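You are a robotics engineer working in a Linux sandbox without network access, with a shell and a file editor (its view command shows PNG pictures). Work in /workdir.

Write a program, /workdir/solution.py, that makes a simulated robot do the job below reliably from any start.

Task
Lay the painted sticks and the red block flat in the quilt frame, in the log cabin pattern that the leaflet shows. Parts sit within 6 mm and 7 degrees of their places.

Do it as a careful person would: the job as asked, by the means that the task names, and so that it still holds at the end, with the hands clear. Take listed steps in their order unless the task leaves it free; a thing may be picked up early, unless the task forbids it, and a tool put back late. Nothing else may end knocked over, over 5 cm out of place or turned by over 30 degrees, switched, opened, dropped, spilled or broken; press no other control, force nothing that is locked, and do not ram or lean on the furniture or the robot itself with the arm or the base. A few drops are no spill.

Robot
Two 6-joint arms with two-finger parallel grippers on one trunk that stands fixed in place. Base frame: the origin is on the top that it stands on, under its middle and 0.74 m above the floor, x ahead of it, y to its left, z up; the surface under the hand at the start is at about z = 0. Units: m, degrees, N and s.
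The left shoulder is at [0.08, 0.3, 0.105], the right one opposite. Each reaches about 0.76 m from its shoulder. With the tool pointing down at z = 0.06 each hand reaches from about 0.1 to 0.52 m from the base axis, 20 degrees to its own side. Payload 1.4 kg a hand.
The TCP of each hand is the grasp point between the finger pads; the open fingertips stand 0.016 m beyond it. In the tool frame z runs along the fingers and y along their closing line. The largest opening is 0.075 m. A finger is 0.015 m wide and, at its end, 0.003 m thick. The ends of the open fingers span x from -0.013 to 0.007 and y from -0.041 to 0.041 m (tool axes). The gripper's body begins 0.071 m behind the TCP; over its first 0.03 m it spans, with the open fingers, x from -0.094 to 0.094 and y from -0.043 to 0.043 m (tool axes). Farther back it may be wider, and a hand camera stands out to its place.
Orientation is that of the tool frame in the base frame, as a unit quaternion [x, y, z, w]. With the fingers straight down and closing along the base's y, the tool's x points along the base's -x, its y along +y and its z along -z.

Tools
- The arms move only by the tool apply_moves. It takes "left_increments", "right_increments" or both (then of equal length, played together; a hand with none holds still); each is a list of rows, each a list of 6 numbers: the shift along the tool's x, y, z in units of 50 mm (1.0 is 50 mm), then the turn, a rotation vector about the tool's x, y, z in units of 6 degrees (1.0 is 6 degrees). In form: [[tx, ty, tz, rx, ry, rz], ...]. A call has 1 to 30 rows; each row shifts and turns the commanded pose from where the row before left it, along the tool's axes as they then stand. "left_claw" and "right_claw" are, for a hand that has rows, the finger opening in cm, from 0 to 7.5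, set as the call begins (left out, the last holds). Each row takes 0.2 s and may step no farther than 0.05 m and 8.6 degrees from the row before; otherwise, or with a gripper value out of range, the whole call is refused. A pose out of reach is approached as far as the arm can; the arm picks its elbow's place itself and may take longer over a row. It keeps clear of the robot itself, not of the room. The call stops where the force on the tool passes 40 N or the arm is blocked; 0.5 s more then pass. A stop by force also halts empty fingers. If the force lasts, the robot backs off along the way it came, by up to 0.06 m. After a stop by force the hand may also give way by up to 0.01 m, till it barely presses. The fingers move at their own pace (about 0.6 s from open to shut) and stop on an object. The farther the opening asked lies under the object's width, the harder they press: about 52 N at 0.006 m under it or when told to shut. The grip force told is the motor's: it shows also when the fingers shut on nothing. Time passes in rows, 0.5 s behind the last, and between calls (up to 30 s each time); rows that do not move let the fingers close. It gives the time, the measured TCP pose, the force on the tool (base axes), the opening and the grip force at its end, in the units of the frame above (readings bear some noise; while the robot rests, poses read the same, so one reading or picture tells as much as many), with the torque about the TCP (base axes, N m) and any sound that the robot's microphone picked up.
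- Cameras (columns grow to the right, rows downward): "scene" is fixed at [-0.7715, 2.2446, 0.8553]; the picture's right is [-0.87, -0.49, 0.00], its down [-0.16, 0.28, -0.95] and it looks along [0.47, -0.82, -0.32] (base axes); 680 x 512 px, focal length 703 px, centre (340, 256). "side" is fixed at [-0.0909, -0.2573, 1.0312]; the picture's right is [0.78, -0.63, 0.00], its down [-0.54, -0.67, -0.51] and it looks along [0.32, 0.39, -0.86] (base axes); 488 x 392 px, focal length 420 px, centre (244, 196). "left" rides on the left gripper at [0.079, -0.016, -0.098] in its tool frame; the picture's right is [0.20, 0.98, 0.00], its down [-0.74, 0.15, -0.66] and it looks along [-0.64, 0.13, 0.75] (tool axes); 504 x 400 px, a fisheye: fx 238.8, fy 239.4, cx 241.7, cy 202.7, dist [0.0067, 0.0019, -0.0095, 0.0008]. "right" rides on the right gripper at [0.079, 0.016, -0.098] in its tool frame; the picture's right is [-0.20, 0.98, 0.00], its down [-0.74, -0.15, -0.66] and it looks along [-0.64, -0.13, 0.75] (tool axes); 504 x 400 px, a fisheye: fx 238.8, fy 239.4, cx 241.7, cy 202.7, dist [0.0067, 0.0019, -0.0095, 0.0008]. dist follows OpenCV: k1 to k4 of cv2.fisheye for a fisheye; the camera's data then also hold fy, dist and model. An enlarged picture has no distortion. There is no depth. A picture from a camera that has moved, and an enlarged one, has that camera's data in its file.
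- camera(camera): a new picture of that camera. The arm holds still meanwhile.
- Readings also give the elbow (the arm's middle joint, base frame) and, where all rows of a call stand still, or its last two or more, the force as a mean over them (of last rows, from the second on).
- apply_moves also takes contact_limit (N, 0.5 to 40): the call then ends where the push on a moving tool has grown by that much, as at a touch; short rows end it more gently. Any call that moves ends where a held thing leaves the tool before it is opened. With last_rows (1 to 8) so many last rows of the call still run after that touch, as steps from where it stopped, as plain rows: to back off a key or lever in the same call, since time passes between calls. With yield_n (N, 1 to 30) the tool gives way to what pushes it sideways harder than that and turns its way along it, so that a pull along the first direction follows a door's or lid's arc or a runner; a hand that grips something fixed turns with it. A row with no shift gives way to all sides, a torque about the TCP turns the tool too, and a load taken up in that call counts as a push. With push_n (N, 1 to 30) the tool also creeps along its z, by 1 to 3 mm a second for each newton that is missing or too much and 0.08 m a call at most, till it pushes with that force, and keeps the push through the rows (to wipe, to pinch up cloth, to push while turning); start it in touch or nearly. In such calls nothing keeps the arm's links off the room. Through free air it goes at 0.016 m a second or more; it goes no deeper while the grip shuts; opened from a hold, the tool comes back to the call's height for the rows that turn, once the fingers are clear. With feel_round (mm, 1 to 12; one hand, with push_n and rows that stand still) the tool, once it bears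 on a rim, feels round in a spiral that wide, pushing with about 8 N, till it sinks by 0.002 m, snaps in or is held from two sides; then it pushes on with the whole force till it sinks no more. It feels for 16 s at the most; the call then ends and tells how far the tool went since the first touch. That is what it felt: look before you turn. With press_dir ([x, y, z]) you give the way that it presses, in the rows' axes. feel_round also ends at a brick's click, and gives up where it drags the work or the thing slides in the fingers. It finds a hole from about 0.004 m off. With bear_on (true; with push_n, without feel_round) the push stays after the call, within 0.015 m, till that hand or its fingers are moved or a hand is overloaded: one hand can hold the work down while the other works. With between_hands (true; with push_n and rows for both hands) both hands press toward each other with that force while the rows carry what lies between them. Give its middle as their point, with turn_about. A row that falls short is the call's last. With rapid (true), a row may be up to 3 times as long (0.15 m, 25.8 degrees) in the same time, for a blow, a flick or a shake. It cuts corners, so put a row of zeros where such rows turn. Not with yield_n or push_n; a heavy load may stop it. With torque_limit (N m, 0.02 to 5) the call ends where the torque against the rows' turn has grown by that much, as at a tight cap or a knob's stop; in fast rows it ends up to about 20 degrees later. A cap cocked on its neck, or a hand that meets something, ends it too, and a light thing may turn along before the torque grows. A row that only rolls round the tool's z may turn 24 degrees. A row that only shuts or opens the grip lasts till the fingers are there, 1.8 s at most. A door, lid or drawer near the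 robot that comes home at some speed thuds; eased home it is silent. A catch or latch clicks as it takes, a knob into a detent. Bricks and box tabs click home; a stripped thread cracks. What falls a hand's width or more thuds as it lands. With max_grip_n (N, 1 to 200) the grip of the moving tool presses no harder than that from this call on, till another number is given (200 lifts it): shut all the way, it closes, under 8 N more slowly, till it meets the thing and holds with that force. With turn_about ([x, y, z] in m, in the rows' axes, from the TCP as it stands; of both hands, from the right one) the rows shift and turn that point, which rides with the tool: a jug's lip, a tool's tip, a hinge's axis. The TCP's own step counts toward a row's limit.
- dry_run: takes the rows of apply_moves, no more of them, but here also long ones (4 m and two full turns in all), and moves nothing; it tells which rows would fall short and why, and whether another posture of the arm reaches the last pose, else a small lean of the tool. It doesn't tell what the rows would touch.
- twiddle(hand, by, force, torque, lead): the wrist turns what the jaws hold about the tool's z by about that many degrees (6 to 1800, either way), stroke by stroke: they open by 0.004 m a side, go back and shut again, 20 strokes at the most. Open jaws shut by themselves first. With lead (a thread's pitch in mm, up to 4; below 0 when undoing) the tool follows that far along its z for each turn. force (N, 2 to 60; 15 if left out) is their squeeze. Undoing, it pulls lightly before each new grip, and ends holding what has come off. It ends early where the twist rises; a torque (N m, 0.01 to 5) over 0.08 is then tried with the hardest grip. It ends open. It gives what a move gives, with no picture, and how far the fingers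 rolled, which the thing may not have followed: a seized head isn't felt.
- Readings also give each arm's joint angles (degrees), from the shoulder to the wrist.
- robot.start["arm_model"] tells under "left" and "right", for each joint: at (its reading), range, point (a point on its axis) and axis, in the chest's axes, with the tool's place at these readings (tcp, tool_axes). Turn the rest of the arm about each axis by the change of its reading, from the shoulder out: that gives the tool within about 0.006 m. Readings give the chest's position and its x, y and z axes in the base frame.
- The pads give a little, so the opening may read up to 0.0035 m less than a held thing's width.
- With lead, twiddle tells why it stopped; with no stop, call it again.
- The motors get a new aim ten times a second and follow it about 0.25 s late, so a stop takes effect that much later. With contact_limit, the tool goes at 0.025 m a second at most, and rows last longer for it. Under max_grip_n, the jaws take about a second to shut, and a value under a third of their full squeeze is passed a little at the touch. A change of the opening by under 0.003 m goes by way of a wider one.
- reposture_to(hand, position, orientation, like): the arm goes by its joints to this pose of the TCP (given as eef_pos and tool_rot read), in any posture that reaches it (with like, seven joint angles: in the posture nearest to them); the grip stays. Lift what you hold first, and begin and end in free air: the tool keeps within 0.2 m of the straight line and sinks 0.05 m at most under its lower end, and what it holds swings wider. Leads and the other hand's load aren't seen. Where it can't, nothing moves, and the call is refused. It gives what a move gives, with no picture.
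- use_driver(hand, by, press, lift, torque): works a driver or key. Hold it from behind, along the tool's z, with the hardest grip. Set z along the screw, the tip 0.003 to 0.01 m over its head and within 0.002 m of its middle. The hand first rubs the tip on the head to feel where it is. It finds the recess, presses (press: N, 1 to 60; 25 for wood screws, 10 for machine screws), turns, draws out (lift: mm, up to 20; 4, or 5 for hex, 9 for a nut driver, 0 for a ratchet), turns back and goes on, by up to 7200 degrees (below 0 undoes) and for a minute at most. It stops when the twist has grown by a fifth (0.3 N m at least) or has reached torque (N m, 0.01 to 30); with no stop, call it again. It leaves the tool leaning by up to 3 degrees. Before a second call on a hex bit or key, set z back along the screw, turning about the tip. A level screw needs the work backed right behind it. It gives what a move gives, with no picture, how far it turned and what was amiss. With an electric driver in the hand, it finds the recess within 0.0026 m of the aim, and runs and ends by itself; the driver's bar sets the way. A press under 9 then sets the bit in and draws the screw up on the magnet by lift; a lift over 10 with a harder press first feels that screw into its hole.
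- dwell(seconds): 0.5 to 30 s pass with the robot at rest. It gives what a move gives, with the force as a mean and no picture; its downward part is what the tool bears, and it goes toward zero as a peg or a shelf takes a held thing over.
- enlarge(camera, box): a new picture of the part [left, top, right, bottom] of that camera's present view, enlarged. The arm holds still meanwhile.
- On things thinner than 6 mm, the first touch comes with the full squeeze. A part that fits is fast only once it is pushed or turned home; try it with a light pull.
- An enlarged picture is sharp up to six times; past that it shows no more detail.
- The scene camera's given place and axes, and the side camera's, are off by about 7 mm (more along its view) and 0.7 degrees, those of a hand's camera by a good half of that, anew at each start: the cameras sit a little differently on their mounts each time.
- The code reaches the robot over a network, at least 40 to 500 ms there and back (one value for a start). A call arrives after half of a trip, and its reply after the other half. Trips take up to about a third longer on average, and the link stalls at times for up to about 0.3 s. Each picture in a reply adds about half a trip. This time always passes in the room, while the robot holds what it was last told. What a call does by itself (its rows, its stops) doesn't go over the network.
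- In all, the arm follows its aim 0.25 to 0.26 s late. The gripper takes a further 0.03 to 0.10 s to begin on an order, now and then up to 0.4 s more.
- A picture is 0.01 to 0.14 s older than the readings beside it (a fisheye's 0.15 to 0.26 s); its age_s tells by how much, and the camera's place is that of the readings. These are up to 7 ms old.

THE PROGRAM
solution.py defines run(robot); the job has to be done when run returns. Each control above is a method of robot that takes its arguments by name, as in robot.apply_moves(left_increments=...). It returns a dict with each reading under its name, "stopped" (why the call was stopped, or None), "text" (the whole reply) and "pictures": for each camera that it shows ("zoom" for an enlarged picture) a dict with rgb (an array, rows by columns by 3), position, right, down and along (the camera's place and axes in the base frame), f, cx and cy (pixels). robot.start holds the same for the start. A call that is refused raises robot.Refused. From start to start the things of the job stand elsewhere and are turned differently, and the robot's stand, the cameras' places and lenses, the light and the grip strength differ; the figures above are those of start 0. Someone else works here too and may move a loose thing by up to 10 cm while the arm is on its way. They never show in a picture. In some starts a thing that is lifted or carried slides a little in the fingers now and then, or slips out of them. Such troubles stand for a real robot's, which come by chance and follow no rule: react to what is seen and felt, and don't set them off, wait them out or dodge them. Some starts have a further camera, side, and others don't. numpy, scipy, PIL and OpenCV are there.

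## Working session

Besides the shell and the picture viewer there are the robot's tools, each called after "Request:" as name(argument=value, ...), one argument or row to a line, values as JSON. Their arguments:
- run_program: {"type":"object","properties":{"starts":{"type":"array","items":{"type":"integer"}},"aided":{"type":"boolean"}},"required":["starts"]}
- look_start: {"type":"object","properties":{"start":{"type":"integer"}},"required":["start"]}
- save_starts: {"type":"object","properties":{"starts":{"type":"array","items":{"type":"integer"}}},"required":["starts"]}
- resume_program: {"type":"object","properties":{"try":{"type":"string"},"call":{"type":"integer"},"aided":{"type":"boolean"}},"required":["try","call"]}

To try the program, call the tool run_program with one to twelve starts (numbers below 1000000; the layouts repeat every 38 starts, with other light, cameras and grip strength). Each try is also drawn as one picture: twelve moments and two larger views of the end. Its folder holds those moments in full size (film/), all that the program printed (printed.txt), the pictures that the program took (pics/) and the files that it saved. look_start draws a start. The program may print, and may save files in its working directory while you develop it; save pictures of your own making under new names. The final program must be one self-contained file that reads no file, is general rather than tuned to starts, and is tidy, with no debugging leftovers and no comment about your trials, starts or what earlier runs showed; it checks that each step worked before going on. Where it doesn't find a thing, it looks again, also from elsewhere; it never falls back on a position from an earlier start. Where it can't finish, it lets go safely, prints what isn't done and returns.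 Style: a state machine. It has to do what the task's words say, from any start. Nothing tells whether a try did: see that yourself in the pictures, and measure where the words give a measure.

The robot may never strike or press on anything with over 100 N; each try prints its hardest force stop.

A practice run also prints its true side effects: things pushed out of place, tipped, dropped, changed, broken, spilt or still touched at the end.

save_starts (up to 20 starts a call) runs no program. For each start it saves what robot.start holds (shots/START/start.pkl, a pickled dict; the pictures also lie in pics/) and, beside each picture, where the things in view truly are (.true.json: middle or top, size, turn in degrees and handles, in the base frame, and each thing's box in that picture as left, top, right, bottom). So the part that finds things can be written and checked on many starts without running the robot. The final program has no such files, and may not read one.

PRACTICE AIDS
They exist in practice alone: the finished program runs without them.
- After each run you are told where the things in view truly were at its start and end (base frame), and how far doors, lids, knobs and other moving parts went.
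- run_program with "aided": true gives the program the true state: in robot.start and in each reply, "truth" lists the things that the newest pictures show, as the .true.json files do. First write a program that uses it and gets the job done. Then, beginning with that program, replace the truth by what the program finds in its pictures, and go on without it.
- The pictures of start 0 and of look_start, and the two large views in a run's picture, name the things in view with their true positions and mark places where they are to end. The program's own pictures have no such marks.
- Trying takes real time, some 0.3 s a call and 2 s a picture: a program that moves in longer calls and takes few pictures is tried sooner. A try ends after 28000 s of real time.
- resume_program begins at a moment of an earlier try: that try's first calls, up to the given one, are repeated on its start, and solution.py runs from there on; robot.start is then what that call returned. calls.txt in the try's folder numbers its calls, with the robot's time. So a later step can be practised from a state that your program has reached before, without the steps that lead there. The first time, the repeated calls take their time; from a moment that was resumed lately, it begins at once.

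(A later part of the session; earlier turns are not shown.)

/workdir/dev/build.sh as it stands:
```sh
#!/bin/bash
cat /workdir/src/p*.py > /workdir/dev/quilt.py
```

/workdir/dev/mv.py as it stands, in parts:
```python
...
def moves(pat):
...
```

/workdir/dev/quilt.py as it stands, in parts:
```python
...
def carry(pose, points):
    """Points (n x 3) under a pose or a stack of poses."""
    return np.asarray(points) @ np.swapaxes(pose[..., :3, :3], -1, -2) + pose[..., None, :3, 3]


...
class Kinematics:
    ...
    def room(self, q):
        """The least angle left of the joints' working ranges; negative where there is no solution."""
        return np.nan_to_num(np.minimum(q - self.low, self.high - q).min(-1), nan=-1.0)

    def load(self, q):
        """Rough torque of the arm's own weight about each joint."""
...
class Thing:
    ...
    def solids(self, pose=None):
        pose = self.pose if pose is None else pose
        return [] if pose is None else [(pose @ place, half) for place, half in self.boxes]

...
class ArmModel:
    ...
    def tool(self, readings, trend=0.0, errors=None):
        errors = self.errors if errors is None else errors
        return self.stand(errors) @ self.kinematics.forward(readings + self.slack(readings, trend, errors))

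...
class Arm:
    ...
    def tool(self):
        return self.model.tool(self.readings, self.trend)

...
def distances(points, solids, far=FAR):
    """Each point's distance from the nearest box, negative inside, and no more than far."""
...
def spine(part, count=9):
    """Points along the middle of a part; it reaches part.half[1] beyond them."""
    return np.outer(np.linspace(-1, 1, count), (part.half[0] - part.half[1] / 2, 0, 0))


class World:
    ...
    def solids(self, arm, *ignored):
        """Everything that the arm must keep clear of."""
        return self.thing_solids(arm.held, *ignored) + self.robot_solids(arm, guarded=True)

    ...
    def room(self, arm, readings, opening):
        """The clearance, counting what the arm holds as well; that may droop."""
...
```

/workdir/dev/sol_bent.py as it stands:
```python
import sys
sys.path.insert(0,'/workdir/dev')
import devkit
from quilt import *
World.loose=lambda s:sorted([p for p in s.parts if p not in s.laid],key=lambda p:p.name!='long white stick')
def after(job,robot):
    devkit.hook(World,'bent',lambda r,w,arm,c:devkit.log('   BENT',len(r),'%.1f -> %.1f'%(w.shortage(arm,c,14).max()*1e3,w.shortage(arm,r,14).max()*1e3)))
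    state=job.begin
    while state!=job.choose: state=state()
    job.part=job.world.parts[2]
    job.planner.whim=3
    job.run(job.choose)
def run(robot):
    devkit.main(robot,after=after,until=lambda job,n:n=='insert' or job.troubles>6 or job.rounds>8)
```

Request:
run_program(
  starts=[101,139,177],
)

```text
start 101: the program ran to its end; ended at 389 s after 195 calls; force stops 0; side effects: bq is still touched; picture: runs/043_start101/film.png
truly, at the start (base frame, m): quilt frame middle [0.314, 0.168, 0.01], turned -89.0 degrees; red block middle [0.156, 0.173, 0.009], turned 65.0 degrees; short yellow stick middle [0.397, 0.42, 0.014], turned -20.0 degrees; long yellow stick middle [0.471, 0.656, 0.009], turned -172.0 degrees; short teal stick middle [0.104, -0.134, 0.009], turned -137.0 degrees; long teal stick middle [0.427, 0.027, 0.014], turned -174.0 degrees; short pink stick middle [0.456, 0.552, 0.014], turned 101.0 degrees; long pink stick middle [0.336, 0.372, 0.014], turned -164.0 degrees; short purple stick middle [0.375, -0.052, 0.014], turned -111.0 degrees; long purple stick middle [0.428, -0.288, 0.009], turned -155.0 degrees; short beige stick middle [0.339, 0.488, 0.014], turned 174.0 degrees; long beige stick middle [0.352, 0.522, 0.014], turned -3.0 degrees; short blue stick middle [0.471, 0.149, 0.009], turned -106.0 degrees; long blue stick middle [0.429, -0.191, 0.014], turned 168.0 degrees; short white stick middle [0.282, 0.571, 0.014], turned -4.0 degrees; long white stick middle [0.664, 0.517, 0.009], turned -100.0 degrees
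truly, at the end (base frame, m): quilt frame middle [0.314, 0.168, 0.01], turned -89.0 degrees; red block middle [0.156, 0.173, 0.009], turned 65.0 degrees; short yellow stick middle [0.397, 0.42, 0.014], turned -20.0 degrees; long yellow stick middle [0.471, 0.656, 0.009], turned -172.0 degrees; short teal stick middle [0.104, -0.134, 0.009], turned -137.0 degrees; long teal stick middle [0.427, 0.027, 0.014], turned -174.0 degrees; short pink stick middle [0.455, 0.552, 0.014], turned 101.0 degrees; long pink stick middle [0.336, 0.372, 0.014], turned -164.0 degrees; short purple stick middle [0.375, -0.052, 0.014], turned -111.0 degrees; long purple stick middle [0.428, -0.288, 0.009], turned -155.0 degrees; short beige stick middle [0.339, 0.488, 0.014], turned 174.0 degrees; long beige stick middle [0.352, 0.522, 0.014], turned -3.0 degrees; short blue stick middle [0.471, 0.149, 0.009], turned -106.0 degrees; long blue stick middle [0.429, -0.191, 0.014], turned 168.0 degrees; short white stick middle [0.282, 0.571, 0.014], turned -4.0 degrees; long white stick middle [0.374, 0.196, 0.129], turned 89.0 degrees

start 139: the program ran to its end; ended at 486 s after 285 calls; force stops 0; side effects: none; picture: runs/043_start139/film.png
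truly, at the start (base frame, m): quilt frame middle [0.314, 0.168, 0.01], turned -89.0 degrees; red block middle [0.156, 0.173, 0.009], turned 65.0 degrees; short yellow stick middle [0.397, 0.42, 0.014], turned -20.0 degrees; long yellow stick middle [0.471, 0.656, 0.009], turned -172.0 degrees; short teal stick middle [0.104, -0.134, 0.009], turned -137.0 degrees; long teal stick middle [0.427, 0.027, 0.014], turned -174.0 degrees; short pink stick middle [0.456, 0.552, 0.014], turned 101.0 degrees; long pink stick middle [0.336, 0.372, 0.014], turned -164.0 degrees; short purple stick middle [0.375, -0.052, 0.014], turned -111.0 degrees; long purple stick middle [0.428, -0.288, 0.009], turned -155.0 degrees; short beige stick middle [0.339, 0.488, 0.014], turned 174.0 degrees; long beige stick middle [0.352, 0.522, 0.014], turned -3.0 degrees; short blue stick middle [0.471, 0.149, 0.009], turned -106.0 degrees; long blue stick middle [0.429, -0.191, 0.014], turned 168.0 degrees; short white stick middle [0.282, 0.571, 0.014], turned -4.0 degrees; long white stick middle [0.664, 0.517, 0.009], turned -100.0 degrees
truly, at the end (base frame, m): quilt frame middle [0.314, 0.168, 0.01], turned -89.0 degrees; red block middle [0.156, 0.173, 0.009], turned 65.0 degrees; short yellow stick middle [0.396, 0.42, 0.014], turned -22.0 degrees; long yellow stick middle [0.471, 0.656, 0.009], turned -172.0 degrees; short teal stick middle [0.104, -0.134, 0.009], turned -137.0 degrees; long teal stick middle [0.427, 0.027, 0.014], turned -174.0 degrees; short pink stick middle [0.456, 0.552, 0.014], turned 101.0 degrees; long pink stick middle [0.335, 0.373, 0.014], turned -161.0 degrees; short purple stick middle [0.375, -0.052, 0.014], turned -111.0 degrees; long purple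 stick middle [0.428, -0.288, 0.009], turned -155.0 degrees; short beige stick middle [0.339, 0.488, 0.014], turned 174.0 degrees; long beige stick middle [0.352, 0.522, 0.014], turned -3.0 degrees; short blue stick middle [0.471, 0.149, 0.009], turned -106.0 degrees; long blue stick middle [0.429, -0.191, 0.014], turned 168.0 degrees; short white stick middle [0.282, 0.571, 0.014], turned -4.0 degrees; long white stick middle [0.376, 0.366, 0.02], turned -147.0 degrees
long white stick: the left arm was stopped: stopped in row 13 (left hand): the held thing left the tool; the commanded pose is now the measured one

start 177: the program ran to its end; ended at 364 s after 224 calls; force stops 0; side effects: bq is still touched; picture: runs/043_start177/film.png
truly, at the start (base frame, m): quilt frame middle [0.314, 0.168, 0.01], turned -89.0 degrees; red block middle [0.156, 0.173, 0.009], turned 65.0 degrees; short yellow stick middle [0.397, 0.42, 0.014], turned -20.0 degrees; long yellow stick middle [0.471, 0.656, 0.009], turned -172.0 degrees; short teal stick middle [0.104, -0.134, 0.009], turned -137.0 degrees; long teal stick middle [0.427, 0.027, 0.014], turned -174.0 degrees; short pink stick middle [0.456, 0.552, 0.014], turned 101.0 degrees; long pink stick middle [0.336, 0.372, 0.014], turned -164.0 degrees; short purple stick middle [0.375, -0.052, 0.014], turned -111.0 degrees; long purple stick middle [0.428, -0.288, 0.009], turned -155.0 degrees; short beige stick middle [0.339, 0.488, 0.014], turned 174.0 degrees; long beige stick middle [0.352, 0.522, 0.014], turned -3.0 degrees; short blue stick middle [0.471, 0.149, 0.009], turned -106.0 degrees; long blue stick middle [0.429, -0.191, 0.014], turned 168.0 degrees; short white stick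 middle [0.282, 0.571, 0.014], turned -4.0 degrees; long white stick middle [0.664, 0.517, 0.009], turned -100.0 degrees
truly, at the end (base frame, m): quilt frame middle [0.314, 0.168, 0.01], turned -89.0 degrees; red block middle [0.156, 0.173, 0.009], turned 65.0 degrees; short yellow stick middle [0.397, 0.42, 0.014], turned -20.0 degrees; long yellow stick middle [0.471, 0.656, 0.009], turned -172.0 degrees; short teal stick middle [0.104, -0.134, 0.009], turned -137.0 degrees; long teal stick middle [0.427, 0.027, 0.014], turned -174.0 degrees; short pink stick middle [0.456, 0.552, 0.014], turned 101.0 degrees; long pink stick middle [0.336, 0.372, 0.014], turned -164.0 degrees; short purple stick middle [0.375, -0.052, 0.014], turned -111.0 degrees; long purple stick middle [0.428, -0.288, 0.009], turned -155.0 degrees; short beige stick middle [0.339, 0.488, 0.014], turned 174.0 degrees; long beige stick middle [0.352, 0.522, 0.014], turned -3.0 degrees; short blue stick middle [0.471, 0.149, 0.009], turned -106.0 degrees; long blue stick middle [0.429, -0.191, 0.014], turned 168.0 degrees; short white stick middle [0.282, 0.571, 0.014], turned -4.0 degrees; long white stick middle [0.352, 0.164, 0.122], turned 80.0 degrees
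```

```bash
cd /workdir; cp dev/final_040.py solution.py; for d in runs/043_*; do echo == $d; grep -E 'BENT|TROUBLE|STOP|SOUND|APPROACH|DRAG|PUT_DOWN|BRING|SEARCH|LOCATE|hunt|END|Trace' $d/log.txt | cut -c1-170; done
```

```text
== runs/043_start101
   hunt 0.17 (array([579.1, 428.2,  16.9]), 'yaw 21 tilt 2') None
117 t=221 cpu=31 SEARCH long white stick 
159 t=327 cpu=35 DRAG long white stick at [675.5 520.6   8.3] yaw 80
177 t=358 cpu=40 APPROACH long white stick at [581.3 560.    8.3] yaw 36 left direct grasp [-27.6   0.   14.7] z [0.5, 0.0, -0.87] open 35
190 t=377 cpu=40 BRING long white stick 
END 195 387.8 laid 0 troubles 0
== runs/043_start139
   hunt 0.40 (array([667.7, 521.9,  14.9]), 'yaw 73 tilt 13') None
117 t=201 cpu=32 SEARCH long white stick 
162 t=298 cpu=36 DRAG long white stick at [677.9 520.9   9.2] yaw 80
184 t=333 cpu=41 APPROACH long white stick at [557.3 543.    9.5] yaw 79 left direct grasp [-47.2   0.   14.7] z [0.5, 0.0, -0.87] open 35
197 t=355 cpu=42 BRING long white stick 
   STOP 200 stopped in row 13 (left hand): the held thing left the tool; the commanded pose is now the measured one
   TROUBLE the left arm was stopped: stopped in row 13 (left hand): the held thing left the tool; the commanded pose is now the measured one
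249 t=444 cpu=43 SEARCH long white stick 
257 t=456 cpu=44 APPROACH long white stick at [388.  382.4  12.5] yaw 29 left direct grasp [15.5  0.  14.8] z [0.26, 0.0, -0.97] open 26
265 t=464 cpu=44 APPROACH long white stick at [389.3 373.8  13.3] yaw 33 left direct grasp [21.7  0.  14.4] z [-0.13, 0.0, -0.99] open 26
273 t=472 cpu=45 APPROACH long white stick at [386.5 369.4  14.7] yaw 34 left direct grasp [-66.8   0.   14.7] z [0.5, 0.0, -0.87] open 35
281 t=482 cpu=46 APPROACH long white stick at [383.4 367.5  15.2] yaw 33 left RELAY grasp [-77.8   2.   18.7] z [0.5, -0.02, -0.87] open 35
END 285 485.6 laid 0 troubles 1
== runs/043_start177
   hunt 0.39 (array([665.9, 521.4,  15.4]), 'yaw 72 tilt 10') None
120 t=196 cpu=31 SEARCH long white stick 
158 t=269 cpu=35 DRAG long white stick at [676.8 521.3   8.7] yaw 80
180 t=303 cpu=41 APPROACH long white stick at [556.7 540.1   9.9] yaw 85 left RELAY grasp [-7.9  0.9 12.7] z [0.5, -0.07, -0.87] open 35
196 t=328 cpu=42 PUT_DOWN long white stick 
207 t=341 cpu=42 APPROACH long white stick at [320.1 170.4  20. ] yaw 45 left direct grasp [-19.6   0.   13.8] z [0.0, 0.0, -1.0] open 35
219 t=356 cpu=43 BRING long white stick 
END 224 363.4 laid 0 troubles 0
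```

```bash
cd /workdir/dev; python - <<'E'
import devkit,pickle
from quilt import *
np.set_printoptions(precision=0,suppress=True,linewidth=220)
job=devkit.load('/workdir/runs/043_start139/st/s197_bring.pkl')[2];arm,w=job.arm,job.world
f=open('/workdir/runs/043_start139/moves.pkl','rb')
while True:
    m=pickle.load(f)
    if m['n']==200: break
A=m['aims'][:15];load=carry(arm.model.tool(A)@arm.hold,spine(arm.held))
print('room',w.room(arm,A,arm.opening)*1e3);print('load to leaflet',distances(load,w.leaflet.solids(),.3).min(1)*1e3);print('lowest',load[...,2].min(1)*1e3,'middle at row 12',load[11,4]*1e3,'F',m['F'])
E
sed -i 's/^    job.planner.whim=3/    job.planner.whim=3;job.part.pose=flat_pose(.662,.517,80*DEG,.0088)/' sol_bent.py; sed -i "s/n=='insert' or/n=='choose' and job.part.pose is not None and job.part.pose[0,3]<.5 or n=='insert' or/" sol_bent.py; cp sol_bent.py ../solution.py; tail -4 sol_bent.py
```

```text
room [25. 25. 25. 25. 25. 25. 25. 25. 25. 25. 25. 25. 25. 25. 25.]
load to leaflet [ 50.  54.  70.  92. 111. 127. 140. 150. 162. 161. 155. 149. 144. 140. 136.]
lowest [ 74.  97. 104. 103. 100.  96.  90.  83.  74.  71.  72.  73.  74.  75.  76.] middle at row 12 [363. 369. 102.] F [0.0, -1.4, -1.0]
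    job.planner.whim=3;job.part.pose=flat_pose(.662,.517,80*DEG,.0088)
    job.run(job.choose)
def run(robot):
    devkit.main(robot,after=after,until=lambda job,n:n=='choose' and job.part.pose is not None and job.part.pose[0,3]<.5 or n=='insert' or job.troubles>6 or job.rounds>8)
```

Request:
run_program(
  starts=[101,139],
)

```text
start 101: the program ran to its end; ended at 304 s after 150 calls; force stops 0; side effects: none; picture: runs/044_start101/film.png
truly, at the start (base frame, m): quilt frame middle [0.314, 0.168, 0.01], turned -89.0 degrees; red block middle [0.156, 0.173, 0.009], turned 65.0 degrees; short yellow stick middle [0.397, 0.42, 0.014], turned -20.0 degrees; long yellow stick middle [0.471, 0.656, 0.009], turned -172.0 degrees; short teal stick middle [0.104, -0.134, 0.009], turned -137.0 degrees; long teal stick middle [0.427, 0.027, 0.014], turned -174.0 degrees; short pink stick middle [0.456, 0.552, 0.014], turned 101.0 degrees; long pink stick middle [0.336, 0.372, 0.014], turned -164.0 degrees; short purple stick middle [0.375, -0.052, 0.014], turned -111.0 degrees; long purple stick middle [0.428, -0.288, 0.009], turned -155.0 degrees; short beige stick middle [0.339, 0.488, 0.014], turned 174.0 degrees; long beige stick middle [0.352, 0.522, 0.014], turned -3.0 degrees; short blue stick middle [0.471, 0.149, 0.009], turned -106.0 degrees; long blue stick middle [0.429, -0.191, 0.014], turned 168.0 degrees; short white stick middle [0.282, 0.571, 0.014], turned -4.0 degrees; long white stick middle [0.664, 0.517, 0.009], turned -100.0 degrees
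truly, at the end (base frame, m): quilt frame middle [0.314, 0.168, 0.01], turned -89.0 degrees; red block middle [0.156, 0.173, 0.009], turned 65.0 degrees; short yellow stick middle [0.397, 0.42, 0.014], turned -20.0 degrees; long yellow stick middle [0.471, 0.656, 0.009], turned -172.0 degrees; short teal stick middle [0.104, -0.134, 0.009], turned -137.0 degrees; long teal stick middle [0.427, 0.027, 0.014], turned -174.0 degrees; short pink stick middle [0.456, 0.552, 0.014], turned 101.0 degrees; long pink stick middle [0.336, 0.372, 0.014], turned -164.0 degrees; short purple stick middle [0.375, -0.052, 0.014], turned -111.0 degrees; long purple stick middle [0.428, -0.288, 0.009], turned -155.0 degrees; short beige stick middle [0.339, 0.488, 0.014], turned 174.0 degrees; long beige stick middle [0.352, 0.522, 0.014], turned -3.0 degrees; short blue stick middle [0.471, 0.149, 0.009], turned -106.0 degrees; long blue stick middle [0.429, -0.191, 0.014], turned 168.0 degrees; short white stick middle [0.282, 0.571, 0.014], turned -4.0 degrees; long white stick middle [0.313, 0.174, 0.02], turned -135.0 degrees

start 139: the program ran to its end; ended at 284 s after 154 calls; force stops 0; side effects: none; picture: runs/044_start139/film.png
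truly, at the start (base frame, m): quilt frame middle [0.314, 0.168, 0.01], turned -89.0 degrees; red block middle [0.156, 0.173, 0.009], turned 65.0 degrees; short yellow stick middle [0.397, 0.42, 0.014], turned -20.0 degrees; long yellow stick middle [0.471, 0.656, 0.009], turned -172.0 degrees; short teal stick middle [0.104, -0.134, 0.009], turned -137.0 degrees; long teal stick middle [0.427, 0.027, 0.014], turned -174.0 degrees; short pink stick middle [0.456, 0.552, 0.014], turned 101.0 degrees; long pink stick middle [0.336, 0.372, 0.014], turned -164.0 degrees; short purple stick middle [0.375, -0.052, 0.014], turned -111.0 degrees; long purple stick middle [0.428, -0.288, 0.009], turned -155.0 degrees; short beige stick middle [0.339, 0.488, 0.014], turned 174.0 degrees; long beige stick middle [0.352, 0.522, 0.014], turned -3.0 degrees; short blue stick middle [0.471, 0.149, 0.009], turned -106.0 degrees; long blue stick middle [0.429, -0.191, 0.014], turned 168.0 degrees; short white stick middle [0.282, 0.571, 0.014], turned -4.0 degrees; long white stick middle [0.664, 0.517, 0.009], turned -100.0 degrees
truly, at the end (base frame, m): quilt frame middle [0.314, 0.168, 0.01], turned -89.0 degrees; red block middle [0.156, 0.173, 0.009], turned 65.0 degrees; short yellow stick middle [0.397, 0.42, 0.014], turned -20.0 degrees; long yellow stick middle [0.471, 0.656, 0.009], turned -172.0 degrees; short teal stick middle [0.104, -0.134, 0.009], turned -137.0 degrees; long teal stick middle [0.427, 0.027, 0.014], turned -174.0 degrees; short pink stick middle [0.456, 0.552, 0.014], turned 101.0 degrees; long pink stick middle [0.336, 0.372, 0.014], turned -164.0 degrees; short purple stick middle [0.375, -0.052, 0.014], turned -111.0 degrees; long purple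 stick middle [0.428, -0.288, 0.009], turned -155.0 degrees; short beige stick middle [0.339, 0.488, 0.014], turned 174.0 degrees; long beige stick middle [0.352, 0.522, 0.014], turned -3.0 degrees; short blue stick middle [0.471, 0.149, 0.009], turned -106.0 degrees; long blue stick middle [0.429, -0.191, 0.014], turned 168.0 degrees; short white stick middle [0.282, 0.571, 0.014], turned -4.0 degrees; long white stick middle [0.31, 0.173, 0.02], turned -135.0 degrees
```

```bash
cd /workdir; cp dev/final_040.py solution.py; for d in runs/044_*; do echo == $d; grep -E 'BENT|TROUBLE|STOP|SOUND|APPROACH|DRAG|PUT_DOWN|BRING|SEARCH|LOCATE|END|Trace|fit hold' $d/log.txt | cut -c1-170; done
```

```text
== runs/044_start101
116 t=219 cpu=30 DRAG long white stick at [662.  517.    8.8] yaw 80
129 t=266 cpu=35 APPROACH long white stick at [676.1 522.3   9. ] yaw 80 left RELAY grasp [59.3  5.2 13.1] z [0.7, -0.41, -0.58] open 30
     fit hold long white s d [-2.2 -1.7 -0.3 -1.5  0.7  1.5] 2.6/4.3 0.35  str 2.2
     fit hold long white s d [-13.   -2.9   3.7  -0.5   2.3   2.2] 2.3/3.8 0.52  str 1.9
143 t=289 cpu=36 PUT_DOWN long white stick 
   BENT 7 22.9 -> -2.0
     fit hold long white s d [-0.4  0.3  1.8 -1.7 -0.   0. ] 2.6/4.3 0.46  str 2.5
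     fit hold long white s d [-41.8  -0.6   4.9   1.5  -0.2   0.1] 3.0/3.1 0.86  str 2.5
END 150 304.2 laid 0 troubles 0
== runs/044_start139
117 t=200 cpu=30 DRAG long white stick at [662.  517.    8.8] yaw 80
131 t=245 cpu=35 APPROACH long white stick at [675.7 522.5  10. ] yaw 80 left RELAY grasp [59.3  5.2 13.1] z [0.7, -0.41, -0.58] open 35
     fit hold long white s d [ 1.1 -0.  -0.5 -0.5 -0.2  0.1] 1.7/5.2 0.31  str 0.7
     fit hold long white s d [  2.8   1.9   1.5  -0.2 -11.3   0.8] 1.2/3.9 0.07  str 1.9
147 t=271 cpu=36 PUT_DOWN long white stick 
   BENT 7 22.5 -> -2.0
     fit hold long white s d [ 0.   0.4 -1.3 -0.4  0.1  0.2] 1.4/5.1 0.00  str 1.8
     fit hold long white s d [  5.5   1.3   1.9   0.7 -11.    0.2] 1.6/4.2 0.11  str 1.8
END 154 284.4 laid 0 troubles 0
```

```bash
cd /workdir; dev/build.sh; cp dev/quilt.py solution.py; cp solution.py dev/final_045.py; rm -rf src_045; cp -r src src_045; md5sum solution.py; awk 'length>120' solution.py | wc -l
```

```text
938732c5986f82979c7a7216ff656f80  solution.py
0
```

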